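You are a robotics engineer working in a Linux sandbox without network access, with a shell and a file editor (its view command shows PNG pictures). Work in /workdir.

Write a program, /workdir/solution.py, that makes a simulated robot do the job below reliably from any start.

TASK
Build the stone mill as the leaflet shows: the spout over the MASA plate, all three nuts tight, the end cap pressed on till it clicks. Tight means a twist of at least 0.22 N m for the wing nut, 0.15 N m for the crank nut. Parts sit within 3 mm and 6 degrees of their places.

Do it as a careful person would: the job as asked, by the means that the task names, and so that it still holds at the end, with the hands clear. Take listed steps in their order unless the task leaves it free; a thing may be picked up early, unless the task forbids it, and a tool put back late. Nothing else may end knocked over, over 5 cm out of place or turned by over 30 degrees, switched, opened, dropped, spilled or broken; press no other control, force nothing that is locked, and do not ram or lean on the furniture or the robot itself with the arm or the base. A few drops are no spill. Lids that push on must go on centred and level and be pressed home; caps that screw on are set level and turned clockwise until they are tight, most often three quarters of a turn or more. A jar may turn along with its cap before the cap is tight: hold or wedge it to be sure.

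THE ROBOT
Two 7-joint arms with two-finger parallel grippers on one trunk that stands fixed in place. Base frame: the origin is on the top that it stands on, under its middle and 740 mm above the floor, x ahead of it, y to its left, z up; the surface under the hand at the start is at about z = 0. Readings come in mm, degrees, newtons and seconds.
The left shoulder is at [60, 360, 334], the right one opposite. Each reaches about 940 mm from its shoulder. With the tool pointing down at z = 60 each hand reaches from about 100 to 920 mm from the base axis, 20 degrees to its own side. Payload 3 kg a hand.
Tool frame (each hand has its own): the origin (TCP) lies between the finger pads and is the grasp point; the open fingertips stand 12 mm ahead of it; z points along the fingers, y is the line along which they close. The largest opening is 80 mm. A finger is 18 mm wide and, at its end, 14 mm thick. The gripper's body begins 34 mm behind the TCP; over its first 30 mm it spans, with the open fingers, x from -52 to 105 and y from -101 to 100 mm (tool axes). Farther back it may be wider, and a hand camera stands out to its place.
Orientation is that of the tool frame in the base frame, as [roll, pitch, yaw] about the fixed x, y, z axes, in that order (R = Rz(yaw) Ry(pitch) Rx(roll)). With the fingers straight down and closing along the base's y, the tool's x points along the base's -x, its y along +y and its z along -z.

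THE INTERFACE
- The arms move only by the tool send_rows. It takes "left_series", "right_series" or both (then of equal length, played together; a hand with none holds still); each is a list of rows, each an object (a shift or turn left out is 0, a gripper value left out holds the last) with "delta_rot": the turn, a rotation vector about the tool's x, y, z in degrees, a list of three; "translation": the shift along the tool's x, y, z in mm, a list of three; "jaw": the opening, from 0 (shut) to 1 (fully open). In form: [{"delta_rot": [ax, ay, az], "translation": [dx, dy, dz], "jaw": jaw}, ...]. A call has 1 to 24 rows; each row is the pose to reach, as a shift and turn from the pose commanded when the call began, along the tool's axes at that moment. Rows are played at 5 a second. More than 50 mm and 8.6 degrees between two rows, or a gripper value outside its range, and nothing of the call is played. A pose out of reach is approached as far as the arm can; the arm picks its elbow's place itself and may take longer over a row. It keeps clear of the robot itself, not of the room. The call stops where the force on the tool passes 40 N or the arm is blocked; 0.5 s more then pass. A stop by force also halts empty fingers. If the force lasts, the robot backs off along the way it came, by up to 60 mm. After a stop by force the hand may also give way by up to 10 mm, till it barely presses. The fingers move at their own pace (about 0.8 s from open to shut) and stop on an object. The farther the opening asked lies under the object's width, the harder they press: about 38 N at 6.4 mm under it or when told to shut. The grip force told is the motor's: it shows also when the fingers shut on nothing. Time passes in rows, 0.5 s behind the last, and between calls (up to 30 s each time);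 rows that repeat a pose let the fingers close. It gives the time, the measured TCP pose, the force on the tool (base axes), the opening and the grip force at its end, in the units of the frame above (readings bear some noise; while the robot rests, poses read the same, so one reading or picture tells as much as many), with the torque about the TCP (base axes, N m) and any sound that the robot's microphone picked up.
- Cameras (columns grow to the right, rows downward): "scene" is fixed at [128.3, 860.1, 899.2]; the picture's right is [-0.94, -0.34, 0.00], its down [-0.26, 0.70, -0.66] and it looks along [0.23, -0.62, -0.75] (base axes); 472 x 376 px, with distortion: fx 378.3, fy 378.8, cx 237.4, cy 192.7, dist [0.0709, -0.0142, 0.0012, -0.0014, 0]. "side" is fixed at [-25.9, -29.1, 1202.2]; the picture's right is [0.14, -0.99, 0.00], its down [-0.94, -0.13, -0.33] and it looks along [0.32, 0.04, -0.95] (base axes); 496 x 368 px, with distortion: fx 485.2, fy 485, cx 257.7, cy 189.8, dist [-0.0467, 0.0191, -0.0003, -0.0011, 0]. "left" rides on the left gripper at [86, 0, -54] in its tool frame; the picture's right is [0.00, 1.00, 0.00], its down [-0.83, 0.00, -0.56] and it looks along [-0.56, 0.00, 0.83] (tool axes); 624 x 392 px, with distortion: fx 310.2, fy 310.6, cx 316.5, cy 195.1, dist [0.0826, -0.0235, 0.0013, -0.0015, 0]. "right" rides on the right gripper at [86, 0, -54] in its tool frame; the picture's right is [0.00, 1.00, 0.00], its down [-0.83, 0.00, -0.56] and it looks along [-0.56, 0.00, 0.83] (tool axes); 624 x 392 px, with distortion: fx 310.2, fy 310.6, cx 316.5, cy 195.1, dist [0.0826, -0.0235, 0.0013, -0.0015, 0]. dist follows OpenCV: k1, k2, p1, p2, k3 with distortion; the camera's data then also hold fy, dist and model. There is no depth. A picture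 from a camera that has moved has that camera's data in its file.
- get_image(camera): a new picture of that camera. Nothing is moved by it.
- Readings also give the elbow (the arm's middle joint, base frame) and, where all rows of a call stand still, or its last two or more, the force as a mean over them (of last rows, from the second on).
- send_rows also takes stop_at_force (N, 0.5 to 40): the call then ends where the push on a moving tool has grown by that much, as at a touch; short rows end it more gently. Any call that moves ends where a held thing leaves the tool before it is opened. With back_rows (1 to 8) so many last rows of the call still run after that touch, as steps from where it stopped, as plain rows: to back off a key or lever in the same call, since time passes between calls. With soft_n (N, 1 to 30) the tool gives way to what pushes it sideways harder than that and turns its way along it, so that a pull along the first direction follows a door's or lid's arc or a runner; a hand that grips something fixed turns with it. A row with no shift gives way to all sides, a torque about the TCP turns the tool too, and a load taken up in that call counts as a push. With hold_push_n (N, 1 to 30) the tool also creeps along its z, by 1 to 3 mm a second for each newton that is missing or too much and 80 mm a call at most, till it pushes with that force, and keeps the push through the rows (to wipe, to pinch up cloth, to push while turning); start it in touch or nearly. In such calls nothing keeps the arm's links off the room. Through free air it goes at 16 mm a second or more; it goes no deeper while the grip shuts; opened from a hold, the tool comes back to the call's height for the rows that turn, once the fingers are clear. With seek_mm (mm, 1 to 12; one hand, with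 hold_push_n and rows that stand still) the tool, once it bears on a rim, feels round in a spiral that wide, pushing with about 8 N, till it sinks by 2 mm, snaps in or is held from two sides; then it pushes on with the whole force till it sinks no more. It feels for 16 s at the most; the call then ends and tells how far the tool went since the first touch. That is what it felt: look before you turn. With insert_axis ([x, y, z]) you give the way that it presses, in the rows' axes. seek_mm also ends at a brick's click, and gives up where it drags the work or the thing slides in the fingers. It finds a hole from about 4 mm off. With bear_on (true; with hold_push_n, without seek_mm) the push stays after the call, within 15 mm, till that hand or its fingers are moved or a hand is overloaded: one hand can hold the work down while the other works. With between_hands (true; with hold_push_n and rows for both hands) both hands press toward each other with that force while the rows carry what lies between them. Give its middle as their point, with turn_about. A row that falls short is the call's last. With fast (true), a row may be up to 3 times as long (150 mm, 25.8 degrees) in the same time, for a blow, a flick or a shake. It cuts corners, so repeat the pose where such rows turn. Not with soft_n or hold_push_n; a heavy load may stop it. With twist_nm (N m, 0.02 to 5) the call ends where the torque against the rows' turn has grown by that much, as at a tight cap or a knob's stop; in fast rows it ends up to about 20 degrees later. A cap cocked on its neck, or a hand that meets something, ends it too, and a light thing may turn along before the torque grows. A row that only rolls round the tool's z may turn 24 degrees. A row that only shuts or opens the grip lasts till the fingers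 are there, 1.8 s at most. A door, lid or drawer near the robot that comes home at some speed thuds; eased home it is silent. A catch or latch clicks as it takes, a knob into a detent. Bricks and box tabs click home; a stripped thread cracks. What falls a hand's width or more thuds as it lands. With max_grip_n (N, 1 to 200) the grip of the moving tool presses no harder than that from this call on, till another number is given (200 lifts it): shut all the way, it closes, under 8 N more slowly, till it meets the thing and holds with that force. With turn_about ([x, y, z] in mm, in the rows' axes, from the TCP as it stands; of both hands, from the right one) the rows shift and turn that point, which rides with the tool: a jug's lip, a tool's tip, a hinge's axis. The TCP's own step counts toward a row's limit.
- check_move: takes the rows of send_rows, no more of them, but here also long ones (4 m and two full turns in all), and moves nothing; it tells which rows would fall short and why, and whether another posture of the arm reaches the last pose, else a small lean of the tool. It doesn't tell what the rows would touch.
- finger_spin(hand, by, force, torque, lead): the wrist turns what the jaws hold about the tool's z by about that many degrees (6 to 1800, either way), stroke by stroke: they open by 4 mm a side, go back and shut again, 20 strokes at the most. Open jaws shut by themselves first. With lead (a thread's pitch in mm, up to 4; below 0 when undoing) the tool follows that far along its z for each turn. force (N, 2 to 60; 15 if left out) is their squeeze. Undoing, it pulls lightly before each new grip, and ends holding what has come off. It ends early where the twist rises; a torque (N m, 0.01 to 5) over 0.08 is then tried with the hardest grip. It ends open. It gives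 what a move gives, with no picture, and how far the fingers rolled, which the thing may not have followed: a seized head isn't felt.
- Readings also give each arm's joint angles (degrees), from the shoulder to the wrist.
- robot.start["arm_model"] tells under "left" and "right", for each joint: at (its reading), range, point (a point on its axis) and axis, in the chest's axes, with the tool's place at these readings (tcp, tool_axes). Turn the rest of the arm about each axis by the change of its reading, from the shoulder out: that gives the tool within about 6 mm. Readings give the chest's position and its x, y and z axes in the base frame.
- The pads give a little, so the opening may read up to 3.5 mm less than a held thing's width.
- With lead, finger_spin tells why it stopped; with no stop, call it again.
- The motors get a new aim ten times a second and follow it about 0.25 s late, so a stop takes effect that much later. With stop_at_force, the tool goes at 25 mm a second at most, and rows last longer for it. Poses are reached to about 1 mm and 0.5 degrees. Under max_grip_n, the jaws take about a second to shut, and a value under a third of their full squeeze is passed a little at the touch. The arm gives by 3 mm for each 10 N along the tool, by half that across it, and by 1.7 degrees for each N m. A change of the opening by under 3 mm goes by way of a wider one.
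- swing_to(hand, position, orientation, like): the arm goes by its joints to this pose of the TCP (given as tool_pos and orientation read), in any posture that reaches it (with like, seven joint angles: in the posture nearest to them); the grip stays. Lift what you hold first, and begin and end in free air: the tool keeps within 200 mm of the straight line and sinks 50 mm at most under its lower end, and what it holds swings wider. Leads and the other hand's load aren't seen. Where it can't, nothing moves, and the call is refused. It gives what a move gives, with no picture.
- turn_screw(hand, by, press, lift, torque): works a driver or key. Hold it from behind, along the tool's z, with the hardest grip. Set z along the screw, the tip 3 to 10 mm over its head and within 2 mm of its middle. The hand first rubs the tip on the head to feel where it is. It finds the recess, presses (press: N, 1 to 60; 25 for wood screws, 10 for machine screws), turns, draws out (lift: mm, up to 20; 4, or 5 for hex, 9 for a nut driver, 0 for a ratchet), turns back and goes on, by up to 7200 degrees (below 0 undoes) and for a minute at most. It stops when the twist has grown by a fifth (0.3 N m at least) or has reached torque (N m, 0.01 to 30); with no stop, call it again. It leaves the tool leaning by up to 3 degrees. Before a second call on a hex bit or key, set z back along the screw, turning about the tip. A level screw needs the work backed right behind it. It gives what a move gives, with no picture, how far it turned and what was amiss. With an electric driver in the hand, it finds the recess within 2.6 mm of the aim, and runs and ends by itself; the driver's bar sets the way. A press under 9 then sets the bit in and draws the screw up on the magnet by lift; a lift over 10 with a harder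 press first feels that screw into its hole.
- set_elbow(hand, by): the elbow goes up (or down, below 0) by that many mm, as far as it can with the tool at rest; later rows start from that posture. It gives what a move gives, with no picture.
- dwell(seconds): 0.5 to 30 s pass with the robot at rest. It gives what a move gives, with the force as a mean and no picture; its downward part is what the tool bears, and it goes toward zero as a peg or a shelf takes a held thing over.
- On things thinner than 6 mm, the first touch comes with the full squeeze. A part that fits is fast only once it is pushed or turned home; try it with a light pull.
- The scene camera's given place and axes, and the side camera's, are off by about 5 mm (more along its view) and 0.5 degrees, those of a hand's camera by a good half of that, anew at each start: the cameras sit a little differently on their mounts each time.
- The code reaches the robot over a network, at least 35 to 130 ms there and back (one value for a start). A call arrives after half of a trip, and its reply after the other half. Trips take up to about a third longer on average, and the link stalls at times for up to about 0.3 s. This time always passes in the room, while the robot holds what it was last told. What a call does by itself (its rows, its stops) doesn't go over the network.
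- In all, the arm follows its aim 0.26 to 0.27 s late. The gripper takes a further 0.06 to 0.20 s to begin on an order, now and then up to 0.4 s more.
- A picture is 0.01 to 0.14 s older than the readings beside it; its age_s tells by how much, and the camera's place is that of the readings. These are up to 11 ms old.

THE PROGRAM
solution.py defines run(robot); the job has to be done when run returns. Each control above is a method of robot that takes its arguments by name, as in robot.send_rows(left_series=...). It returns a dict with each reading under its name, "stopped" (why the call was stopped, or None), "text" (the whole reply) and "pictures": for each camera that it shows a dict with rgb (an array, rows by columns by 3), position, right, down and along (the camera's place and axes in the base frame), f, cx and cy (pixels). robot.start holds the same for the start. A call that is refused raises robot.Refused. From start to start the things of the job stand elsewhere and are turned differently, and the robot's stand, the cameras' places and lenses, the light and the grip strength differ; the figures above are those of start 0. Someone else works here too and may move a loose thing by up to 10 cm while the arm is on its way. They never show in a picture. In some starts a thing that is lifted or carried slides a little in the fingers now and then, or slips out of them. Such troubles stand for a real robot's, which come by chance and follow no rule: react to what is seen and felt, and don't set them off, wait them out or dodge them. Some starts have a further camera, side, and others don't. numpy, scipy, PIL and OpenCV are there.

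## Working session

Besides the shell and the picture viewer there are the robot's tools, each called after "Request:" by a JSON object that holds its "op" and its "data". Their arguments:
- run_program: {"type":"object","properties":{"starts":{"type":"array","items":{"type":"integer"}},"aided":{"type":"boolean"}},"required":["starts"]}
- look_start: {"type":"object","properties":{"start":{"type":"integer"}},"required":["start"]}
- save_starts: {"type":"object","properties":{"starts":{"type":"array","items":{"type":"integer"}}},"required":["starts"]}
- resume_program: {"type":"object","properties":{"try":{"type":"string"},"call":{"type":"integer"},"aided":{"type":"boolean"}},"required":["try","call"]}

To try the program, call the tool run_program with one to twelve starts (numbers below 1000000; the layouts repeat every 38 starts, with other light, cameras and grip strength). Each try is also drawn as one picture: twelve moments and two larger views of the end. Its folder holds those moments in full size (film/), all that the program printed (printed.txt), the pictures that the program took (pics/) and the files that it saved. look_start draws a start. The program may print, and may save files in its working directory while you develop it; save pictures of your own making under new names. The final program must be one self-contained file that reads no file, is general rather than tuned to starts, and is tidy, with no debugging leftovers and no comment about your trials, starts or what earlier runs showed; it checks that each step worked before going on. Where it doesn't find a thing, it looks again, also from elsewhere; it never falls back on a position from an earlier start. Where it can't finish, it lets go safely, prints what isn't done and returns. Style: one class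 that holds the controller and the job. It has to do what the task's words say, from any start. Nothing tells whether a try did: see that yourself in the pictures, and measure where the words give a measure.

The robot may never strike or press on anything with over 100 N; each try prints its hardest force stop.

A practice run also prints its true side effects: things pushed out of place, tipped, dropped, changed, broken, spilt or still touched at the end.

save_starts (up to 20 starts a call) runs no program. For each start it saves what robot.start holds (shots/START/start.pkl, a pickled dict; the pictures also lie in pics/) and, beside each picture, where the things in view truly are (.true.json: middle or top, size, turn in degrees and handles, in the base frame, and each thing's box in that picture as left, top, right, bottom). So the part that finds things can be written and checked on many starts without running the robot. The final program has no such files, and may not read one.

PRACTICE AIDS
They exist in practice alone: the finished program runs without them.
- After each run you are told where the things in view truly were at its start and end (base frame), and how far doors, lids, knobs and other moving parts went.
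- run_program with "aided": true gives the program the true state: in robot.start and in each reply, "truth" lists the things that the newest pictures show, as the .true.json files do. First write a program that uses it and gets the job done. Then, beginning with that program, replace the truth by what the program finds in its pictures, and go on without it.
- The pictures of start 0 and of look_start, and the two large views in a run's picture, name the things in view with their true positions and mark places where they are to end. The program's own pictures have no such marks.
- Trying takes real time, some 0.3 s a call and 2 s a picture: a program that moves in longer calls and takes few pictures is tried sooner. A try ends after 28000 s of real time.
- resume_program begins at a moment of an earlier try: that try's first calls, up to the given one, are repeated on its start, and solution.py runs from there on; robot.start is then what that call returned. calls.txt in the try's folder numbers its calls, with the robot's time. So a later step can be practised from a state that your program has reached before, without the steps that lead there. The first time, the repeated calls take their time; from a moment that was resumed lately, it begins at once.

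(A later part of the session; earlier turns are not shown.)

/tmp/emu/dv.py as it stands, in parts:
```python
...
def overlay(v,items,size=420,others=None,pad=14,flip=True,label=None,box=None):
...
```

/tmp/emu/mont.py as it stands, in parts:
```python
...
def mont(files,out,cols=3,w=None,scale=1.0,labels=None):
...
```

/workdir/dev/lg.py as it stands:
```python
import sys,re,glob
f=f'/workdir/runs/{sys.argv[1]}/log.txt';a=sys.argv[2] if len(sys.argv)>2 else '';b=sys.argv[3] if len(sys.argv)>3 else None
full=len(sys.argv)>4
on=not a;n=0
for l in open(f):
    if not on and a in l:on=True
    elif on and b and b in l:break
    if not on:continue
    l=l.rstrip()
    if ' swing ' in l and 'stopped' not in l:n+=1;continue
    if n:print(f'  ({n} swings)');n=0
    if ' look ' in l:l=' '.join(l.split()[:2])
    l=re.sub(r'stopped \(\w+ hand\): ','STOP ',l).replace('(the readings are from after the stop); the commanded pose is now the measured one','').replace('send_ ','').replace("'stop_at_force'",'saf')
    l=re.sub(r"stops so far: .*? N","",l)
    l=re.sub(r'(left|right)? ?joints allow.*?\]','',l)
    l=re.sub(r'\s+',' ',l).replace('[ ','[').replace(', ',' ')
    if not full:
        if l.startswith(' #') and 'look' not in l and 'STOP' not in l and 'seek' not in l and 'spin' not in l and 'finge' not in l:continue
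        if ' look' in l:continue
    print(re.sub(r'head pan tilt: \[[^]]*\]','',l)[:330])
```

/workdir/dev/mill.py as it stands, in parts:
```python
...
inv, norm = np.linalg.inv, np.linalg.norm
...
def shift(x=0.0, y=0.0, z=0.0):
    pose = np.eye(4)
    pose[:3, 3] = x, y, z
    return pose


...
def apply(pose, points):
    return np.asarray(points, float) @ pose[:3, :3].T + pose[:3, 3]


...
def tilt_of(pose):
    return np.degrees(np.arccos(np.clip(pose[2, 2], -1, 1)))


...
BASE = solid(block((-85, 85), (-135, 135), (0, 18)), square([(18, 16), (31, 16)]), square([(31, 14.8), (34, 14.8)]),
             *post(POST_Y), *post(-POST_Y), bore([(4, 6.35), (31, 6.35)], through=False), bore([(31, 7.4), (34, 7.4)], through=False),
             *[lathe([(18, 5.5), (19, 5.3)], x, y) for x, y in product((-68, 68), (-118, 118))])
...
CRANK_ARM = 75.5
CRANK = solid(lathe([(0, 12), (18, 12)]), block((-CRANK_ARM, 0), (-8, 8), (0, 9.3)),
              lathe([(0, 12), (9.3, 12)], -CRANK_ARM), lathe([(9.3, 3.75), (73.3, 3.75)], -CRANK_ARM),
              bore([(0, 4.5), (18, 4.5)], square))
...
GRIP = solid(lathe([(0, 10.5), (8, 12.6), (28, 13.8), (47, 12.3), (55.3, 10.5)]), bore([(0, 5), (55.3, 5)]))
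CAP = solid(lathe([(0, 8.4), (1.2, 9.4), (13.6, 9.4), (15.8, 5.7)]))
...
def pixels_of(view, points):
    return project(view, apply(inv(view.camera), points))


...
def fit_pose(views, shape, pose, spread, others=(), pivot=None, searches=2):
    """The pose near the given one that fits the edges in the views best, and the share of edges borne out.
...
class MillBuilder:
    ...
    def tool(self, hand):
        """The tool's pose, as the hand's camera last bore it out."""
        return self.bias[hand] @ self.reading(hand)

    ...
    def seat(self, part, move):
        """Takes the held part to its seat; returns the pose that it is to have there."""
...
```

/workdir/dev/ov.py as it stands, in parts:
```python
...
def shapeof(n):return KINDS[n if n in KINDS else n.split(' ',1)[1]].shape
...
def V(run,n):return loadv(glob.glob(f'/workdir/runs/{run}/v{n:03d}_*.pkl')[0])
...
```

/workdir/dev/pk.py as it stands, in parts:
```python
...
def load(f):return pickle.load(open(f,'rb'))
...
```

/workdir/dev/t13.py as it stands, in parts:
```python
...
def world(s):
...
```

```bash
cd /workdir; cat dev/ov.py dev/dv.py; ls runs/026_start47 | sed -n 1,400p | tr '\n' ' ' | cut -c1-6000
```

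```text
from dv import *
def shapeof(n):return KINDS[n if n in KINDS else n.split(' ',1)[1]].shape
def show(v,names=None,size=500,full=False,pad=14):
    items=[]
    for h,l in v.load.items():
        if l and h==v.hand:items.append((l[0],shapeof(l[0]),v.tool@l[1]))
    held=[l[0] for l in v.load.values() if l]
    for n,(P,s) in v.world.items():
        if P is not None and n not in held and (s or (names and n in names)):items.append((n,shapeof(n),P))
    items.append(('base',BASE,v.base))
    if names:items.sort(key=lambda i:i[0] not in names)
    if full:
        im=cv2.resize(np.ascontiguousarray(v.rgb[::-1,::-1,::-1]),None,fx=size/624,fy=size/624,interpolation=cv2.INTER_AREA if size<624 else cv2.INTER_CUBIC)
        cv2.putText(im,v.name[:28],(3,12),0,.42,(255,0,0),1);return im
    return overlay(v,[i[1:] for i in items],size,label=v.name[:30],pad=pad)
def V(run,n):return loadv(glob.glob(f'/workdir/runs/{run}/v{n:03d}_*.pkl')[0])
if __name__=='__main__':
    run=sys.argv[1];ims=[]
    full='full' in sys.argv;size=next((int(a[2:]) for a in sys.argv if a.startswith('s=')),500);cols=next((int(a[2:]) for a in sys.argv if a.startswith('c=')),3)
    for a in sys.argv[2:]:
        if a[0].isdigit():
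            n,*names=a.split(':');ims.append(show(V(run,int(n)),names,size,full))
    mont(ims,'/workdir/v/a.png',cols)
import sys;sys.path.insert(0,'/workdir/dev')
from mill import *
import mill,pickle,glob,time
from mont import mont
np.set_printoptions(precision=2,suppress=True,linewidth=170)
CAL={'left':[0.2,-0.55,-3.93,0.07,-0.1,-0.07],'right':[1.32,3.48,-2.28,0,-0.02,0.01]}
def oldview(n,run='004_start0'):
    p,_,l=pickle.load(open(f'/workdir/runs/{run}/{n}.pkl','rb'))
    h=min(('left','right'),key=lambda h:abs(norm(np.array(l[h+'_tool_pos'])-p['position'])-102))
    v=make_view(p,l[h+'_opening']);v.camera=v.told@twist(CAL[h]);v.name=n;v.hand=h;return v
def overlay(v,items,size=420,others=None,pad=14,flip=True,label=None,box=None):
    pts=[];ws=[]
    for shape,pose in items:
        rel=inv(v.camera)@pose
        P,t,w=seen_edges(v,shape,rel,finger_bodies(v.tool,v.opening)+[o for o in items if o[1] is not pose]+(others or []))
        pts.append(project(v,apply(rel,P)));ws.append(w)
    allp=np.vstack(pts);ws=np.concatenate(ws)
    ref=pts[0] if len(pts[0]) else np.array([[0,0],[623,391]])
    if box is not None:ref=np.array(box)
    lo=ref.min(0)-pad;hi=ref.max(0)+pad;c=(lo+hi)/2;k=size/(hi-lo).max()
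    s=-k if flip else k
    M=np.array([[s,0,size/2-s*c[0]],[0,s,size/2-s*c[1]]])
    im=cv2.warpAffine(np.ascontiguousarray(v.rgb[:,:,::-1]),M,(size,size),flags=cv2.INTER_CUBIC)
    for p,w in zip(allp@M[:,:2].T+M[:,2],ws):
        cv2.circle(im,(int(p[0]*16),int(p[1]*16)),12,(0,255,0) if w>.55 else (255,255,0),-1,cv2.LINE_AA,4)
    if label:cv2.putText(im,label,(3,size-6),0,.42,(255,255,255),1)
    return im
def fitpose(vs,shape,pose,spread=(5,5,.3,.05,.05,8),reaches=(6,4,2.5,1.5)):
    for _ in range(2):
        S=[(v,*seen_edges(v,shape,inv(v.camera)@pose,finger_bodies(v.tool,v.opening))) for v in vs]
        P=lambda x:shift(*pose[:3,3]+x[:3])@turn(*x[3:6])@shift(*-pose[:3,3])@pose
        x,sup=fit_edges(S,lambda x:[inv(v.camera)@P(x) for v in vs],spread,reaches)
        pose=P(x);reaches=reaches[-2:]
    return pose,sup
def loadv(f,cal=None):
    d=pickle.load(open(f,'rb'));d['rgb']=cv2.imdecode(d['rgb'],1)
    v=Record(**d);v.tints=None;v.tones=cv2.GaussianBlur(v.rgb.astype(np.float32)@OPPONENT.T,(0,0),0.6);v.name=f.split('/')[-1][:-4]
    if cal:v.camera=v.told@twist(cal[v.hand])
    return v
def runv(run,tag='',cal=None):return [loadv(f,cal) for f in sorted(glob.glob(f'/workdir/runs/{run}*/v[0-9]*_{tag}*.pkl'))]
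def side(v,c,ra,rb,k=8,g=5,a=None):
    e=v.camera[:3,3]-c;e[2]=0;e=unit(e)
    a=np.array([-e[1],e[0],0]) if a is None else np.array(a,float)
    return grid(v,c,a,(0,0,1),ra,rb,k,g)
def grid(v,o,a,b,ra,rb,k=6,g=10):
    a=np.array(a,float);b=np.array(b,float)
    i,j=np.meshgrid(ra[0]+np.arange(int((ra[1]-ra[0])*k))/k,rb[1]-np.arange(int((rb[1]-rb[0])*k))/k)
    uv=pixels_of(v,np.array(o,float)+i[...,None]*a+j[...,None]*b).astype(np.float32)
    im=cv2.remap(np.ascontiguousarray(v.rgb[:,:,::-1]),uv[...,0],uv[...,1],cv2.INTER_CUBIC);o2=im.copy()
    for x in range(int(np.ceil(ra[0]/g))*g,ra[1],g):
        u=int(round((x-ra[0])*k));cv2.line(o2,(u,0),(u,9999),(255,255,0),1);cv2.putText(im,str(x),(u+2,24),0,.35,(255,0,0),1)
    for y in range(int(np.ceil(rb[0]/g))*g,rb[1],g):
        u=int(round((rb[1]-y)*k));cv2.line(o2,(0,u),(9999,u),(255,255,0),1);cv2.putText(im,str(y),(2,u-2),0,.35,(255,0,0),1)
    return cv2.addWeighted(im,.75,o2,.25,0)
from map import truth
TSH={'masa trough':(TROUGH,turn(z=90)@shift(14.5,0,-12)),'bed stone':(BED,shift(z=-15)),'runner stone':(RUNNER,shift(z=-22)),'feed worm':(WORM,shift(z=-25)),'corn hopper':(HOPPER,shift(z=-27)),'mill bridge':(BRIDGE,shift(z=-6)),'bearing bush':(BUSH,shift(z=-11)),'mill crank':(CRANK,turn(z=180)@shift(37.5,0,-37)),'crank grip':(GRIP,shift(z=-27.5)),'wing nut':(WING_NUT,shift(z=-10.5)),'crank nut':(CRANK_NUT,shift(z=-8)),'end cap':(CAP,shift(z=-8)),'mill spindle':(SPINDLE,turn(y=-90)@shift(z=-96))}
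def tposes(s):return [(t['name'],TSH[t['name']][0],shift(*t['centre'])@turn(z=t['yaw'])@TSH[t['name']][1]) for t in truth(s) if t['name'] in TSH]
SURV={0:'007',13:'007',**{s:'008' for s in(1,3,5,6,7,8,10,15,19,26,31,37)}}
def surv(s,tag=''):return runv(f'{SURV[s]}_start{s}/',tag) if 0 else [loadv(f) for f in sorted(glob.glob(f'/workdir/runs/{SURV[s]}_start{s}/v[0-9]*_{tag}*.pkl'))]
STAND=[(POLE,np.eye(4)),(PEDESTAL,shift(60,360)),(PEDESTAL,shift(60,-360))]
def survc(s,tag=''):
    M,P=pickle.load(open('/workdir/dev/cal.pkl','rb'))[s];vs=surv(s,tag)
    for v in vs:v.camera=v.told@M[v.hand];v.open=~covered(v,finger_bodies(v.tool,v.opening)+STAND)
    return vs,P
calls.txt ck_bedstone.pkl ck_bridge.pkl ck_bush.pkl ck_crank.pkl ck_cranknut.pkl ck_feedworm.pkl ck_firstwingnut.pkl ck_grip.pkl ck_hopper.pkl ck_runnerstone.pkl ck_secondwingnut.pkl ck_spindle.pkl ck_spindle_aside.pkl ck_survey.pkl ck_trouble1.pkl ck_trouble2.pkl ck_trouble3.pkl ck_trouble4.pkl ck_trouble5.pkl ck_trouble6.pkl ck_trouble7.pkl ck_trouble8.pkl ck_trough.pkl film film.png log.txt pics printed.txt solution.py v004_-look_from_above.pkl v009_-look_from_above.pkl v013_-look_from_above.pkl v015_-look_from_above.pkl v017_-look_from_above.pkl v019_-look_from_above.pkl v024_-look_from_above.pkl v026_-look_from_above.pkl v028_-look_from_above.pkl v030_-look_from_above.pkl v032_-look_from_above.pkl v034_-look_from_above.pkl v038_firstwingnut-look_from_above.pkl v040_grip-look_from_above.pkl v042_endcap-look_from_above.pkl v044_bedstone-look_from_above.pkl v046_trough-look_from_above.pkl v048_spindle-look_from_above.pkl v050_feedworm-look_from_above.pkl v057_bush-look_from_above.pkl v059_crank-look_from_above.pkl v062_cranknut-look_from_above.pkl v064_runnerstone-look_from_above.pkl v070_hopper-look_from_above.pkl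 v072_bridge-look_from_above.pkl v074_secondwingnut-look_from_above.pkl v080_secondwingnut-look_from_above.pkl v090_spindle-come_down.pkl v092_spindle-come_down.pkl v095_spindle-pick.pkl v101_spindle-carry.pkl v105_spindle-put_down.pkl v114_trough-come_down.pkl v116_trough-come_down.pkl v119_trough-pick.pkl v125_trough-carry.pkl v127_trough-seat.pkl v134_trough-check_seat.pkl v142_bedstone-come_down.pkl v144_bedstone-come_down.pkl v147_bedstone-pick.pkl v153_bedstone-carry.pkl v155_bedstone-seat.pkl v163_bedstone-check_seat.pkl v168_spindle-come_down.pkl v170_spindle-come_down.pkl v173_spindle-pick.pkl v181_spindle-carry.pkl v183_spindle-seat.pkl v193_spindle-check_seat.pkl v201_runnerstone-come_down.pkl v203_runnerstone-come_down.pkl v206_runnerstone-pick.pkl v212_runnerstone-carry.pkl v214_runnerstone-seat.pkl v226_runnerstone-check_seat.pkl v231_feedworm-come_down.pkl v233_feedworm-come_down.pkl v236_feedworm-pick.pkl v241_feedworm-carry.pkl v243_feedworm-seat.pkl v254_feedworm-check_seat.pkl v260_hopper-come_down.pkl v262_hopper-come_down.pkl v265_hopper-pick.pkl v272_hopper-carry.pkl v274_hopper-seat.pkl v282_hopper-feel_in.pkl v288_hopper-check_seat.pkl v293_bridge-come_down.pkl v295_bridge-come_down.pkl v298_bridge-pick.pkl v303_bridge-carry.pkl v305_bridge-seat.pkl v314_bridge-check_seat.pkl v320_bush-come_down.pkl v322_bush-come_down.pkl v325_bush-pick.pkl v332_bush-carry.pkl v334_bush-seat.pkl v342_bush-feel_in.pkl v346_bush-check_seat.pkl v358_firstwingnut-come_down.pkl v360_firstwingnut-come_down.pkl v363_firstwingnut-pick.pkl v370_firstwingnut-carry.pkl v372_firstwingnut-seat.pkl v405_firstwingnut-check_nut.pkl v414_secondwingnut-come_down.pkl v416_secondwingnut-come_down.pkl v419_secondwingnut-pick.pkl v431_secondwingnut-carry.pkl v435_secondwingnut-put_down.pkl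 v440_secondwingnut-come_down.pkl v442_secondwingnut-come_down.pkl v445_secondwingnut-pick.pkl v452_secondwingnut-carry.pkl v454_secondwingnut-seat.pkl v487_secondwingnut-check_nut.pkl v492_crank-come_down.pkl v494_crank-come_down.pkl v497_crank-pick.pkl v503_crank-carry.pkl v507_crank-put_down.pkl v514_crank-come_down.pkl v516_crank-come_down.pkl v519_crank-pick.pkl v524_crank-look_from_above.pkl v526_crank-look_from_above.pkl v532_crank-come_down.pkl v534_crank-come_down.pkl v537_crank-pick.pkl v547_crank-carry.pkl v549_crank-seat.pkl v559_crank-check_seat.pkl v570_cranknut-come_down.pkl v572_cranknut-come_down.pkl v575_cranknut-pick.pkl v583_cranknut-carry.pkl v587_cranknut-put_down.pkl v596_cranknut-come_down.pkl v598_cranknut-come_down.pkl v601_cranknut-pick.pkl v606_cranknut-carry.pkl v608_cranknut-seat.pkl v624_cranknut-look_from_above.pkl v627_cranknut-come_down.pkl v632_cranknut-come_down.pkl v688_cranknut-check_nut.pkl v692_grip-look_from_above.pkl v698_grip-come_down.pkl v700_grip-come_down.pkl v703_grip-pick.pkl v708_grip-carry.pkl v710_grip-seat.pkl v717_grip-check_seat.pkl v719_endcap-look_from_above.pkl v726_endcap-come_down.pkl v728_endcap-come_down.pkl v731_endcap-pick.pkl v739_endcap-carry.pkl v741_endcap-seat.pkl v747_endcap-feel_in.pkl v752_endcap-feel_in.pkl v757_endcap-feel_in.pkl v766_endcap-carry.pkl v770_endcap-put_down.pkl v774_endcap-look_from_above.pkl v776_endcap-look_from_above.pkl v778_endcap-look_from_above.pkl v780_endcap-look_from_above.pkl 
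```

```bash
cd /workdir; python3 dev/lg.py 026_start47 "PART grip" "zzzz" | cut -c1-260 | head -120
```

```text
PART grip
  (3 swings)
 drift [0.0 -0.0 -0.0 -0.0 0.0 -0.0] 0.0
 crank [0.01 -0.0 163.71 -0.21 0.17 -107.58] -104.11 -107.55 0.57 [0.11 0.09 0.07 0.1 0.07 0.08 0.07 0.11 0.12 0.19 0.16 0.24 0.16 0.16 0.14 0.12 0.08 0.07 0.08 0.11 0.09 0.1 0.1 0.08 0.08 0.07 0.09 0.08 0.1 0.14 0.19 0.56 0.57 0.22 0.23 0.15 0.19 0.17 0.11 0.
 plan grip left True 0.97 [0.0 0.0 40.0 -0.0 -0.0 -135.0]
  (4 swings)
 confirm [-1.31 -0.46 0.0 0.0 -0.0 0.18] 0.38
 confirm [0.28 0.23 0.57 -0.0 -0.0 0.03] 0.48
 grasp [0.32 -0.08 -0.17 0.09 -0.07 -0.14] 0.44 26.2
  (3 swings)
 slid [0.08 0.07 1.95 0.01 -0.08 0.0] 0.26 0.6 0.44
 drift [-2.12 1.06 0.4 0.03 0.08 -0.03] 0.5
 mate [0.06 0.14 163.68 -0.32 0.12 -107.86] 0.29
 slid [-0.01 0.03 0.02 0.02 -0.02 0.0] 0.61 0.61 0.44
 drift [-2.12 1.28 0.34 0.04 0.08 -0.03] 0.5
 mate [0.11 0.28 163.66 -0.42 0.08 -107.86] 0.32
 felt 0 25.72 [0.0 0.0 0.0] [-0.5 0.6 1.0]
 felt 0 -1.58 [0.0 0.0 0.0] [-0.7 1.5 7.5]
 felt 0 -1.58 [0.0 0.0 0.0] [1.0 2.1 5.7]
 seated at [23.79 71.86 171.45 -0.28 0.15 -32.95]
 drift [-2.09 1.12 0.31 0.03 0.08 -0.03] 0.49
 mate [0.13 0.42 163.64 -0.47 -0.1 -108.81] 0.41
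 lies at [25.07 72.07 172.73 -0.51 0.25 -33.68] [0.38 0.41 -0.11 -0.15 0.03 0.13] 0.63
CHECKPOINT grip 717
PART end cap
  (1 swings)
 drift [0.0 -0.0 -0.0 -0.0 0.0 -0.0] 0.0
 crank [0.0 0.01 163.7 -0.64 0.51 -105.8] -108.78 -105.77 0.23 [0.06 0.03 0.02 0.04 0.02 0.03 0.03 0.07 0.05 0.12 0.07 0.13 0.13 0.09 0.09 0.03 0.07 0.03 0.01 0.04 0.04 0.02 0.03 0.02 0.02 0.04 0.03 0.04 0.04 0.06 0.07 0.18 0.23 0.18 0.2 0.12 0.16 0.05 0.07 0.
 plan end cap left True 0.2 [0.0 0.0 14.0 -0.0 -0.0 -30.0]
  (5 swings)
 confirm [-1.04 -0.29 -0.0 0.0 -0.0 -0.13] 0.63
 confirm [0.06 0.25 -0.06 -0.0 -0.0 -0.0] 0.57
 grasp [-1.19 0.37 0.41 -0.07 0.1 -0.24] 0.49 17.6
  (6 swings)
 slid [0.03 0.02 0.05 -0.01 0.05 -0.0] 0.54 0.54 0.49
 drift [-2.12 0.99 0.46 0.02 0.07 -0.02] 0.52
 mate [0.02 0.11 163.69 -0.74 0.49 -108.98] 0.33
 slid [0.02 0.01 0.03 -0.0 0.05 -0.0] 0.52 0.52 0.49
 drift [-2.36 1.07 0.62 0.01 0.07 -0.02] 0.6
 mate [-0.03 0.26 163.69 -0.8 0.48 -109.27] 0.43
 felt 0 6.38 [0.0 0.0 0.0] [-0.2 0.7 1.3]
 felt 0 6.38 [0.0 0.0 0.0] [-1.4 0.4 2.7]
 felt 1 6.28 [0.0 0.0 0.0] [0.0 -0.5 2.1]
 felt 2 6.28 [0.0 0.0 0.0] [0.2 0.9 1.9]
 drift [-2.44 1.29 0.6 0.02 0.07 -0.02] 0.63
 slid [-0.03 0.0 -0.06 -0.0 0.01 0.0] 0.48 0.48 0.49
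 felt 3 5.84 [0.0 0.0 0.0] [-0.5 -1.4 2.0]
 felt 4 5.74 [0.39 -0.8 0.0] [-0.4 -0.6 3.3]
 felt 5 5.74 [0.0 0.0 0.0] [0.0 0.0 1.5]
 drift [-2.43 1.42 0.51 0.03 0.07 -0.03] 0.62
 slid [-0.0 -0.0 -0.01 -0.0 0.02 -0.0] 0.5 0.5 0.49
 felt 6 5.63 [0.0 0.0 0.0] [-1.3 -1.1 2.1]
 felt 7 5.53 [0.0 0.0 0.0] [0.3 -0.5 3.6]
 felt 8 5.33 [-0.64 -0.26 0.0] [0.1 1.9 4.9]
 drift [-2.44 1.4 0.47 0.02 0.07 -0.03] 0.62
 slid [-0.0 -0.01 -0.01 -0.0 0.01 0.0] 0.5 0.5 0.49
 felt 9 2.67 [0.0 0.0 0.0] [0.5 0.1 0.0]
 felt 0 -3.53 [0.0 0.0 0.0] [0.1 0.0 -0.7]
 felt 0 -4.33 [0.0 0.0 0.0] [0.4 1.1 3.6]
 seated at [26.48 71.77 224.93 -0.92 0.26 -139.33]
CHECKPOINT trouble4 762
 TROUBLE the left arm fell short of its aim
  (2 swings)
 slid [-0.37 -0.05 -1.03 0.01 -0.03 0.0] 0.22 0.38 0.49
 confirm [0.06 -0.24 -0.0 -0.0 -0.0 -0.2] 0.55
  (3 swings)
 drift [0.0 -0.0 -0.0 -0.0 0.0 -0.0] 0.0
 crank [0.0 0.0 163.7 0.05 -0.06 -82.93] -109.24 -82.9 0.18 [0.04 0.05 0.03 0.03 0.02 0.06 0.02 0.06 0.05 0.12 0.07 0.13 0.14 0.1 0.11 0.04 0.08 0.03 0.01 0.03 0.05 0.02 0.02 0.04 0.02 0.04 0.04 0.06 0.03 0.05 0.08 0.05 0.17 0.15 0.17 0.18 0.16 0.06 0.07 0.04 
CHECKPOINT trouble5 774
 TROUBLE the crank is not to be seen on the spindle
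  (1 swings)
 drift [0.0 -0.0 -0.0 -0.0 0.0 -0.0] 0.0
 crank [0.01 0.0 163.7 0.09 -0.11 -82.94] -109.24 -82.91 0.17 [0.04 0.05 0.04 0.03 0.04 0.04 0.02 0.05 0.07 0.12 0.07 0.13 0.14 0.1 0.1 0.04 0.09 0.03 0.02 0.03 0.04 0.02 0.03 0.02 0.02 0.04 0.04 0.03 0.03 0.05 0.08 0.09 0.16 0.15 0.16 0.17 0.16 0.07 0.08 0.04
CHECKPOINT trouble6 776
 TROUBLE the crank is not to be seen on the spindle
  (1 swings)
 drift [0.0 -0.0 -0.0 -0.0 0.0 -0.0] 0.0
 crank [-0.01 0.0 163.7 0.08 -0.11 -70.48] -109.24 -70.45 0.18 [0.04 0.05 0.05 0.03 0.03 0.04 0.03 0.07 0.05 0.12 0.07 0.12 0.13 0.1 0.09 0.03 0.08 0.02 0.01 0.04 0.04 0.02 0.05 0.02 0.02 0.04 0.04 0.04 0.03 0.05 0.07 0.09 0.18 0.15 0.17 0.17 0.18 0.06 0.09 0.
CHECKPOINT trouble7 778
 TROUBLE the crank is not to be seen on the spindle
  (1 swings)
 drift [0.0 -0.0 -0.0 -0.0 0.0 -0.0] 0.0
 crank [0.01 0.0 163.7 0.03 -0.03 -82.93] -109.24 -82.9 0.18 [0.04 0.05 0.03 0.04 0.03 0.04 0.03 0.07 0.06 0.12 0.06 0.12 0.13 0.1 0.09 0.02 0.09 0.02 0.01 0.03 0.04 0.02 0.03 0.02 0.02 0.05 0.03 0.04 0.04 0.05 0.07 0.08 0.16 0.14 0.18 0.18 0.15 0.05 0.09 0.04
CHECKPOINT trouble8 780
 TROUBLE the crank is not to be seen on the spindle
```

```bash
cd /workdir/dev; python3 ov.py 026_start47 692:crank 710:crank 717:crank 719:crank 741:crank 774:crank full s=624 c=3; cp ../v/a.png ../v/b.png; python3 ov.py 026_start47 692:crank 710:crank 717:crank 719:crank 741:crank 774:crank s=600 c=3
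```

```text
(no output)
```

View /workdir/v/b.png

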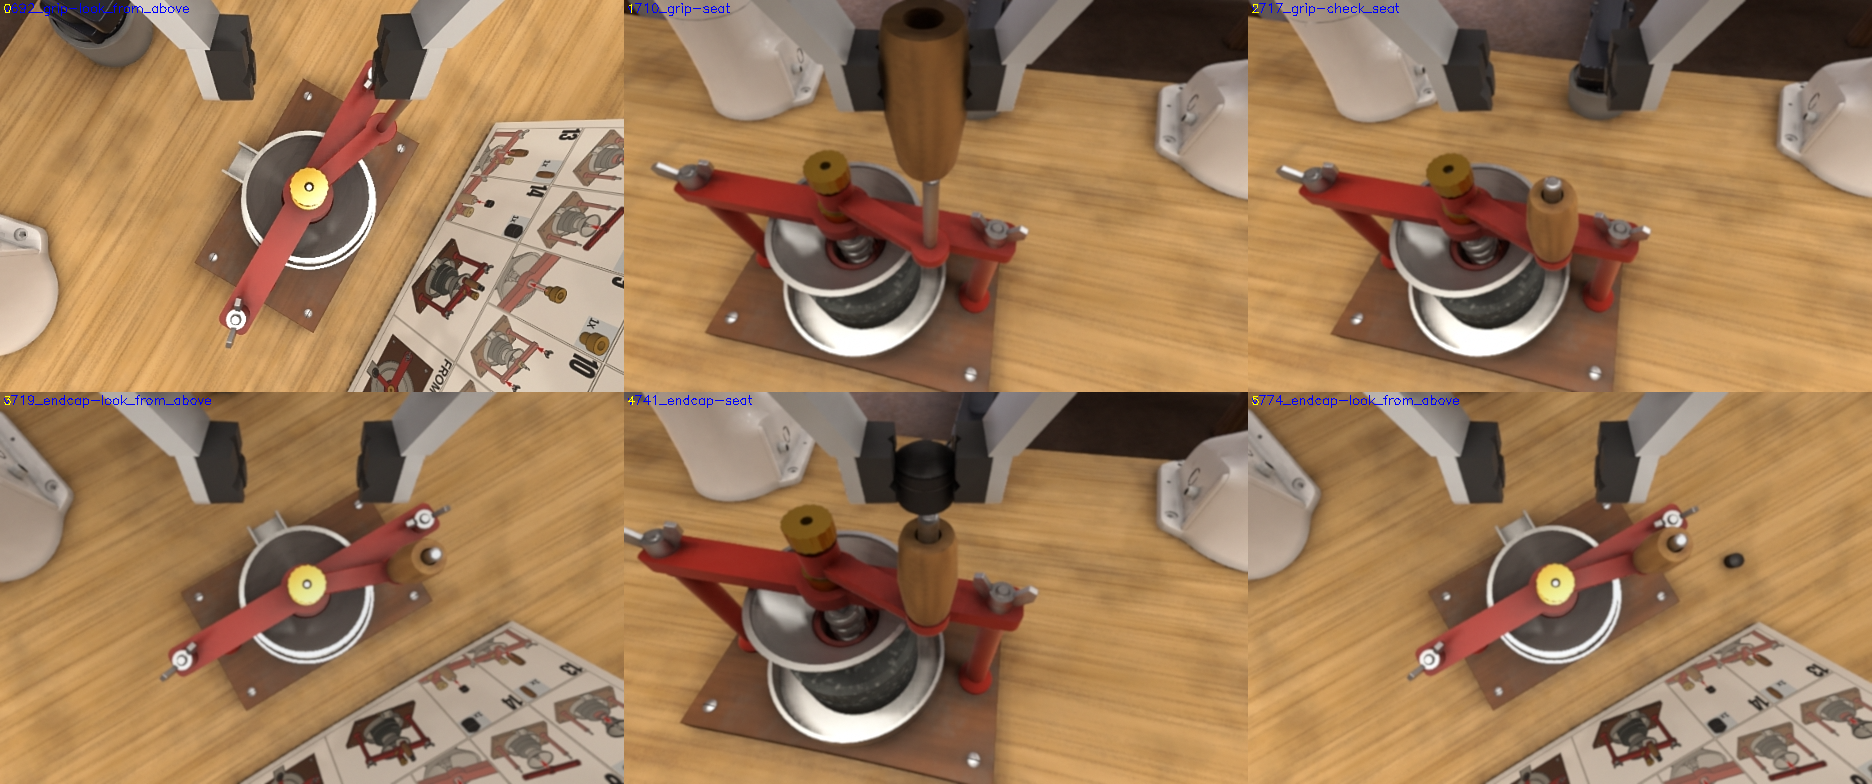

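View /workdir/v/a.png

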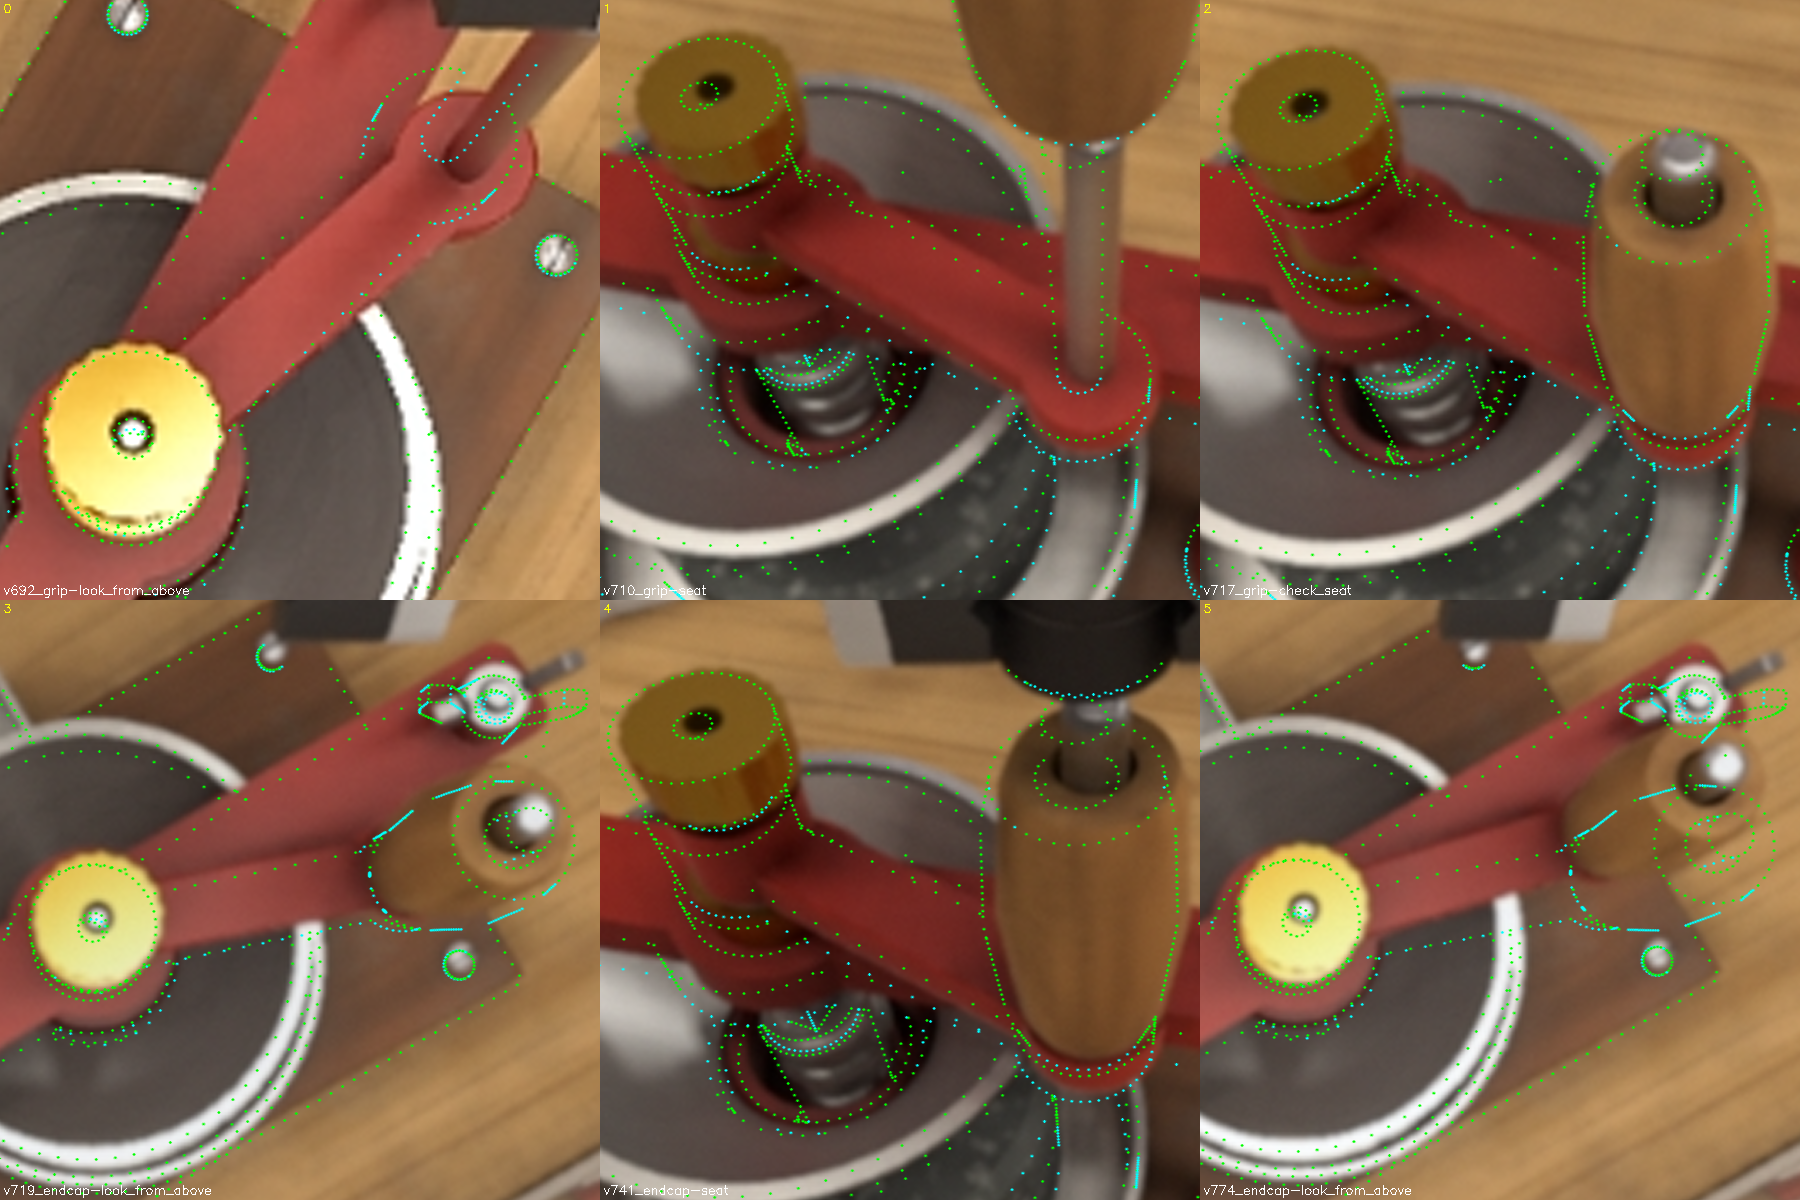

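```bash
cd /workdir; for s in 55 64; do python3 dev/lg.py 026_start$s "PART grip" "zzzz" | cut -c1-150 | head -70; done; python3 dev/lg.py 026_start47 "PART end cap" "trouble4" full | cut -c1-260 | sed -n 28,80p
```

```text
PART grip
  (5 swings)
 drift [0.0 -0.0 0.0 0.0 0.0 0.0] 0.0
 crank [-0.0 -0.02 163.68 -0.1 0.06 -108.84] -107.55 -108.78 0.56 [0.12 0.1 0.05 0.14 0.05 0.06 0.09 0.06 0.06 0.13 0.18 0.16 0.11 0.1 0.09 0.13 0.06 
 plan grip left True 0.53 [0.0 0.0 40.0 0.0 -0.0 60.0]
  (2 swings)
 confirm [0.5 -0.01 0.0 -0.0 -0.0 -0.01] 0.56
 confirm [-0.62 -0.04 0.71 0.0 -0.0 0.01] 0.59
 grasp [0.23 -0.03 1.02 -0.06 -0.05 -0.09] 0.52 24.5
  (3 swings)
 slid [-0.04 -0.01 -0.01 -0.01 -0.05 -0.0] 0.62 0.62 0.52
 drift [0.05 0.42 0.14 0.01 0.0 0.0] 0.66
 mate [-0.1 -0.27 163.62 -0.2 0.18 -109.12] 0.47
 slid [-0.04 0.0 0.02 -0.01 -0.07 0.0] 0.62 0.62 0.52
 drift [0.06 0.37 0.11 0.01 -0.0 0.01] 0.65
 mate [-0.2 -0.45 163.56 -0.28 0.17 -109.19] 0.5
 felt 0 25.93 [0.0 0.0 0.0] [0.0 0.6 -0.9]
 felt 0 -0.67 [0.0 0.0 0.0] [-0.9 1.0 4.4]
 felt 0 -0.67 [0.0 0.0 0.0] [-0.7 1.0 4.6]
 seated at [25.55 71.11 172.44 -0.02 0.04 -49.24]
 drift [0.1 0.18 0.13 -0.0 -0.0 0.01] 0.63
 mate [-0.26 -0.39 163.48 -0.1 -0.0 -109.46] 0.55
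 lies at [24.86 71.15 172.86 -0.04 -0.16 -49.49] [-0.29 0.2 -0.23 0.11 -0.17 -0.03] 0.7
CHECKPOINT grip 701
PART end cap
  (1 swings)
 drift [0.0 -0.0 0.0 0.0 0.0 0.0] 0.0
 crank [-0.02 0.02 163.7 0.11 -0.08 -109.12] -109.39 -109.06 0.42 [0.12 0.11 0.05 0.13 0.03 0.05 0.09 0.1 0.07 0.12 0.17 0.15 0.08 0.11 0.07 0.12 0.05
 plan end cap left True 3.08 [0.0 0.0 16.35 -20.91 -12.07 -118.57]
  (7 swings)
 confirm [0.05 -0.43 0.0 -0.0 0.0 -0.01] 0.61
 confirm [0.12 0.32 0.37 -0.0 0.0 -0.0] 0.37
 grasp [-0.95 0.07 0.16 0.1 0.05 0.04] 0.49 17.3
  (4 swings)
 slid [-0.06 0.03 -0.55 -0.0 0.02 0.0] 0.37 0.51 0.49
 drift [-0.33 0.22 0.03 0.02 0.01 0.0] 0.66
 mate [-0.18 -0.07 163.77 0.27 -0.07 -109.84] 0.49
 slid [-0.02 0.0 -0.03 -0.0 0.0 0.0] 0.46 0.46 0.49
 drift [-0.16 0.55 0.37 0.0 -0.0 -0.01] 0.63
 mate [-0.36 -0.06 163.87 0.48 -0.12 -109.8] 0.53
 felt 0 -0.09 [0.0 0.0 0.0] [-0.3 0.4 2.5]
 felt 0 -0.19 [0.0 0.0 0.0] [-0.9 -0.3 2.9]
 seated at [24.89 70.86 230.05 0.35 -0.35 -34.99]
 sounds ['heard: snap']
 drift [-0.28 0.37 0.29 0.02 0.0 -0.0] 0.64
 mate [-0.32 -0.05 163.83 0.38 -0.11 -110.57] 0.57
 lies at [25.69 70.74 228.43 0.21 -0.36 -35.63] [-0.25 0.1 -0.68 0.03 -0.07 -0.07] 0.66
CHECKPOINT end cap 732
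PART grip
  (5 swings)
 drift [0.0 0.0 0.0 0.0 -0.0 -0.0] 0.0
 crank [0.01 0.03 163.66 0.35 0.32 96.55] 100.03 96.54 0.55 [0.13 0.09 0.13 0.09 0.1 0.07 0.13 0.1 0.13 0.2 0.23 0.54 0.55 0.5 0.17 0.14 0.14 0.07 0.1
 plan grip left True 1.14 [0.0 0.0 42.35 -7.85 18.96 44.53]
  (3 swings)
 confirm [0.59 0.79 0.0 -0.0 0.0 0.09] 0.37
 confirm [-0.31 -0.16 0.77 -0.0 0.0 -0.0] 0.38
 grasp [0.04 0.03 0.09 0.03 0.05 0.34] 0.44 26.3
  (4 swings)
 slid [-0.07 0.02 -0.07 0.0 0.0 0.0] 0.54 0.54 0.44
 drift [0.04 -0.14 0.65 0.02 0.0 0.01] 0.6
 mate [0.14 0.02 163.69 0.4 0.37 97.07] 0.33
 slid [-0.04 -0.01 -0.01 -0.01 -0.01 -0.01] 0.55 0.55 0.44
 drift [0.18 -0.23 0.76 0.01 -0.0 0.01] 0.6
 mate [0.27 0.01 163.71 0.46 0.42 96.87] 0.36
 felt 0 32.99 [0.0 0.0 0.0] [-0.1 -0.2 -0.5]
 felt 0 1.19 [0.0 0.0 0.0] [-0.2 -1.1 -0.6]
 felt 0 -1.21 [0.0 0.0 0.0] [-0.2 0.2 5.4]
 seated at [9.89 -74.66 172.12 -0.08 0.19 -53.06]
 drift [0.17 -0.2 0.75 0.02 -0.0 -0.0] 0.59
 mate [0.4 0.02 163.73 0.51 0.51 97.48] 0.46
 lies at [9.58 -74.64 173.05 -0.14 0.19 -52.5] [-0.62 -0.49 -0.34 0.33 -0.24 0.01] 0.66
CHECKPOINT grip 788
PART end cap
  (1 swings)
 drift [0.0 0.0 0.0 0.0 -0.0 -0.0] 0.0
 crank [0.02 0.01 163.7 -0.01 -0.01 97.77] 97.47 97.76 0.41 [0.17 0.12 0.16 0.15 0.07 0.08 0.14 0.08 0.14 0.17 0.18 0.34 0.41 0.4 0.13 0.14 0.11 0.13 
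 plan end cap left True 1.03 [0.0 0.0 16.35 -7.85 18.96 44.53]
  (3 swings)
 confirm [-0.07 0.02 0.0 -0.0 -0.0 0.0] 0.67
 confirm [-0.15 -0.03 0.25 0.0 -0.0 -0.0] 0.58
 grasp [0.28 -0.05 0.36 0.06 0.01 -0.14] 0.79 18.1
  (4 swings)
 slid [-0.0 0.01 -0.07 -0.01 -0.03 -0.01] 0.77 0.77 0.79
 drift [0.06 -0.39 0.69 0.02 0.0 0.0] 0.61
 mate [0.12 0.08 163.73 -0.12 -0.04 97.38] 0.45
 slid [0.02 0.01 -0.03 -0.01 -0.02 -0.01] 0.74 0.74 0.79
 drift [0.31 -0.28 0.78 0.02 -0.0 0.0] 0.62
 mate [0.22 0.13 163.77 -0.1 0.03 97.34] 0.45
 felt 0 -0.56 [0.0 0.0 0.0] [-0.8 0.2 1.0]
 felt 0 -0.96 [0.0 0.0 0.0] [0.2 0.0 5.3]
 seated at [10.32 -74.76 228.92 0.02 -0.07 -37.55]
 sounds ['heard: snap']
 drift [0.36 -0.26 0.66 0.02 -0.0 0.0] 0.62
 mate [0.28 0.13 163.77 -0.07 0.07 97.55] 0.54
 lies at [9.98 -74.17 228.57 -0.13 -0.08 -37.46] [-0.44 0.23 -0.31 -0.03 -0.05 -0.0] 0.68
CHECKPOINT end cap 815
 mate [-0.03 0.26 163.69 -0.8 0.48 -109.27] 0.43
 #742 1540.7 l n1 [0.2 -0.5 6.9][0.1 -0.1 0.3] {saf: 8} -> [362.7 2.5 253.9] [-179.7 1.2 10.4] F[-0.3 0.9 0.2] M[0.02 0.01 0.03] o17.6 g25.7 
 #743 1543.5 l n11 [0. 0. -0.][-0. 0. -0.] {'hold_push_n': 3 'insert_axis': [0.020977208569208886 0.004033747536032963 0.9997718167669363]} -> [362.8 2.4 249.8] [-179.7 1.1 10.4] F[-0.2 0.7 1.6] M[0.01 0.03 0.0] o17.6 g25.9 
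 felt 0 6.38 [0.0 0.0 0.0] [-0.2 0.7 1.3]
 #744 1545.7 l n8 [-0. -0. 0.][-0. 0. -0.] {'hold_push_n': 3 'insert_axis': [0.020977208569209004 0.004033747536033051 0.9997718167669355]} -> [362.8 2.4 249.8] [-179.7 1.1 10.4] F[-1.4 0.4 3.0] M[0.02 0.0 -0.03] o17.6 g26.4 
 felt 0 6.38 [0.0 0.0 0.0] [-1.4 0.4 2.7]
 #745 1548.9 l n13 [0. 0. 0.][-0. 0. -0.] {'hold_push_n': 3 'insert_axis': [0.020977208569209004 0.004033747536033051 0.9997718167669355]} -> [362.6 2.7 249.7] [-179.7 1.2 10.4] F[0.0 -0.5 2.4] M[-0.03 0.01 0.0] o17.6 g26.4 
 felt 1 6.28 [0.0 0.0 0.0] [0.0 -0.5 2.1]
 #746 1552.9 l n17 [-0. -0. 0.][-0. 0. -0.] {'hold_push_n': 3 'insert_axis': [0.020977208569209004 0.004033747536033051 0.9997718167669355]} -> [363.2 2.9 249.7] [-179.7 1.1 10.5] F[0.2 0.9 2.2] M[0.02 0.0 -0.03] o17.6 g26.5 
 felt 2 6.28 [0.0 0.0 0.0] [0.2 0.9 1.9]
#747 look
 drift [-2.44 1.29 0.6 0.02 0.07 -0.02] 0.63
 slid [-0.03 0.0 -0.06 -0.0 0.01 0.0] 0.48 0.48 0.49
 #748 1558.5 l n21 [0.2 0. -0. ][-0.1 0.1 -0.1] {'hold_push_n': 3 'insert_axis': [0.020977208569209004 0.004033747536033051 0.9997718167669355]} -> [362.3 2.3 249.5] [-179.7 1.2 10.4] F[-0.5 -1.4 2.3] M[-0.02 0.03 -0.02] o17.6 g26.4 
 felt 3 5.84 [0.0 0.0 0.0] [-0.5 -1.4 2.0]
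 #749 1559.5 l n2 [0.2 0.8 -3. ][-0. 0. 0.] -> [362.2 2.2 251.0] [-179.7 1.2 10.4] F[-0.5 0.5 0.0] M[-0.02 0.03 0.01] o17.6 g26.1 
 #750 1561.5 l n7 [-0. -0. 0.][0. -0. -0.] {'hold_push_n': 3 'insert_axis': [0.019485122172874958 0.0026237432067472612 0.9998067043111343]} -> [362.8 2.1 249.4] [-179.7 1.1 10.4] F[-0.4 -0.6 3.6] M[0.01 0.01 0.01] o17.6 g26.1 
 felt 4 5.74 [0.39 -0.8 0.0] [-0.4 -0.6 3.3]
 #751 1566.9 l n24 [-0.2 -0.9 0. ][-0. 0. -0.] {'hold_push_n': 3 'insert_axis': [0.01948512217287497 0.0026237432067472625 0.9998067043111343]} -> [362.5 2.6 249.4] [-179.7 1.2 10.4] F[0.0 0.0 1.8] M[0.01 0.07 -0.02] o17.6 g26.3 
 felt 5 5.74 [0.0 0.0 0.0] [0.0 0.0 1.5]
#752 look
 drift [-2.43 1.42 0.51 0.03 0.07 -0.03] 0.62
 slid [-0.0 -0.0 -0.01 -0.0 0.02 -0.0] 0.5 0.5 0.49
 #753 1572.7 l n24 [-0. 0.3 -0. ][0. -0.1 0.1] {'hold_push_n': 3 'insert_axis': [0.01948512217287497 0.0026237432067472625 0.9998067043111343]} -> [362.4 2.5 249.3] [-179.7 1.2 10.4] F[-1.3 -1.1 2.4] M[-0.02 0.02 -0.03] o17.6 g25.7 
 felt 6 5.63 [0.0 0.0 0.0] [-1.3 -1.1 2.1]
 #754 1578.2 l n24 [-0. -0. 0.][-0. 0. -0.] {'hold_push_n': 3 'insert_axis': [0.02142457404890901 0.0030337015320258892 0.9997658647312565]} -> [362.3 2.3 249.2] [-179.7 1.2 10.4] F[0.3 -0.5 3.9] M[-0.05 0.05 -0.03] o17.6 g26.1 
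 felt 7 5.53 [0.0 0.0 0.0] [0.3 -0.5 3.6]
 #755 1579.2 l n2 [-0.7 0.1 -3. ][-0. -0. 0.] -> [361.0 3.0 249.9] [-179.7 1.2 10.4] F[-0.4 0.8 0.3] M[-0.02 0.05 0.03] o17.6 g26.3 
 #756 1581.2 l n7 [-0. -0. 0.][0. 0. -0.] {'hold_push_n': 3 'insert_axis': [0.021424574048909007 0.0030337015320258884 0.9997658647312565]} -> [361.8 2.7 249.0] [-179.7 1.1 10.4] F[0.1 1.9 5.2] M[0.03 0.03 -0.02] o17.6 g25.7 
 felt 8 5.33 [-0.64 -0.26 0.0] [0.1 1.9 4.9]
#757 look
 drift [-2.44 1.4 0.47 0.02 0.07 -0.03] 0.62
 slid [-0.0 -0.01 -0.01 -0.0 0.01 0.0] 0.5 0.5 0.49
 #758 1587.1 l n24 [0.5 -0.7 -0. ][0. 0.1 -0. ] {'hold_push_n': 3 'insert_axis': [0.02142457404890901 0.0030337015320258892 0.9997658647312565]} -> [361.9 3.3 246.0] [-179.6 1.2 10.4] F[0.5 0.1 0.3] M[-0.01 -0.01 0.01] o17.6 g26.0 
 felt 9 2.67 [0.0 0.0 0.0] [0.5 0.1 0.0]
 #759 1588.7 l n5 [-0. -0. 0.][-0. -0. -0.] {'hold_push_n': 3 'insert_axis': [0.020198417884783233 0.003705622405527956 0.9997891239044056]} -> [362.2 3.0 239.8] [-179.7 1.2 10.4] F[0.1 0.0 -0.4] M[0.01 0.0 0.0] o17.6 g26.1 
 felt 0 -3.53 [0.0 0.0 0.0] [0.1 0.0 -0.7]
 #760 1589.9 l n3 [-0.1 -0. 0. ][-0. -0. -0.] {'hold_push_n': 3 'insert_axis': [0.020198417884783233 0.003705622405527956 0.9997891239044056]} -> [362.5 3.1 239.0] [-179.8 1.1 10.4] F[0.4 1.1 3.9] M[0.0 0.0 0.03] o17.6 g26.3 
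 felt 0 -4.33 [0.0 0.0 0.0] [0.4 1.1 3.6]
 seated at [26.48 71.77 224.93 -0.92 0.26 -139.33]
 #761 1592.3 l n9 [0.8 -0. 8. ][-0. 0.1 0.1] {saf: 12} -> [362.3 3.2 239.1] [180.0 1.0 10.5] F[0.1 0.2 2.7] M[0.03 -0.01 0.02] o17.6 g25.8 stopped in row 9 (left hand): the force on the tool changed by as much as was asked; the commanded pose now lies on the r
 #762 1595.3 l n12 [0.2 -0. 11.3][0. -0. 0.] {saf: 22} -> [363.7 2.4 238.2] [179.8 0.8 10.6] F[0.4 2.4 23.2] M[0.19 0.1 0.02] o17.6 g26.9 
```

```bash
cd /workdir/dev; cat > t50.py <<'EOF'
from ov import *
def loc(v):
    held=[(shapeof(l[0]),v.tool@l[1]) for h,l in v.load.items() if l and h==v.hand]
    hn=[l[0] for l in v.load.values() if l]
    scr=[(shapeof(n),P) for n,(P,s) in v.world.items() if P is not None and n not in hn]+held
    base,sup=fit_pose([v],BASE,v.base,(1.2,1.2,1,.12,.12,.12),scr,shift(*v.tool[:3,3]),1)
    v.camera,v.tool=v.base@inv(base)@v.camera,v.base@inv(base)@v.tool
    return v
if __name__=='__main__':
    ims=[]
    for run,n in [('026_start47',k) for k in(739,741,747,752,757)]+[('026_start55',k) for k in [int(glob.glob('/workdir/runs/026_start55/v*endcap-seat.pkl')[0].split('/v')[-1][:3])]]:
        v=loc(V(run,n));C=v.world['crank'][0];cap=v.tool@v.load[v.hand][1]
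        pin=C@shift(-CRANK_ARM,0,73.3)
        box=pixels_of(v,apply(pin,[(-14,-14,-12),(14,14,-12),(14,-14,12),(-14,14,12)]))
        print(n,'cap-pin',cap[:3,3]-pin[:3,3],tilt_of(cap))
        ims.append(overlay(v,[(CRANK,C),(CAP,cap),(GRIP,v.world['grip'][0])],600,label=v.name,box=box,pad=4))
    mont(ims,'/workdir/v/a.png',3)
EOF
python3 t50.py
```

```text
739 cap-pin [ 0.25 -1.89 16.34] 0.2210969854013474
741 cap-pin [ 1.02 -0.15  9.34] 0.8796347094068063
747 cap-pin [ 1.07  0.18 -1.32] 0.8185975524008046
752 cap-pin [ 0.31  0.19 -1.58] 0.8139748159592014
757 cap-pin [-0.15 -0.21 -1.65] 0.7614488587369665
725 cap-pin [-0.47 -0.04 10.45] 0.08544559036689284
```

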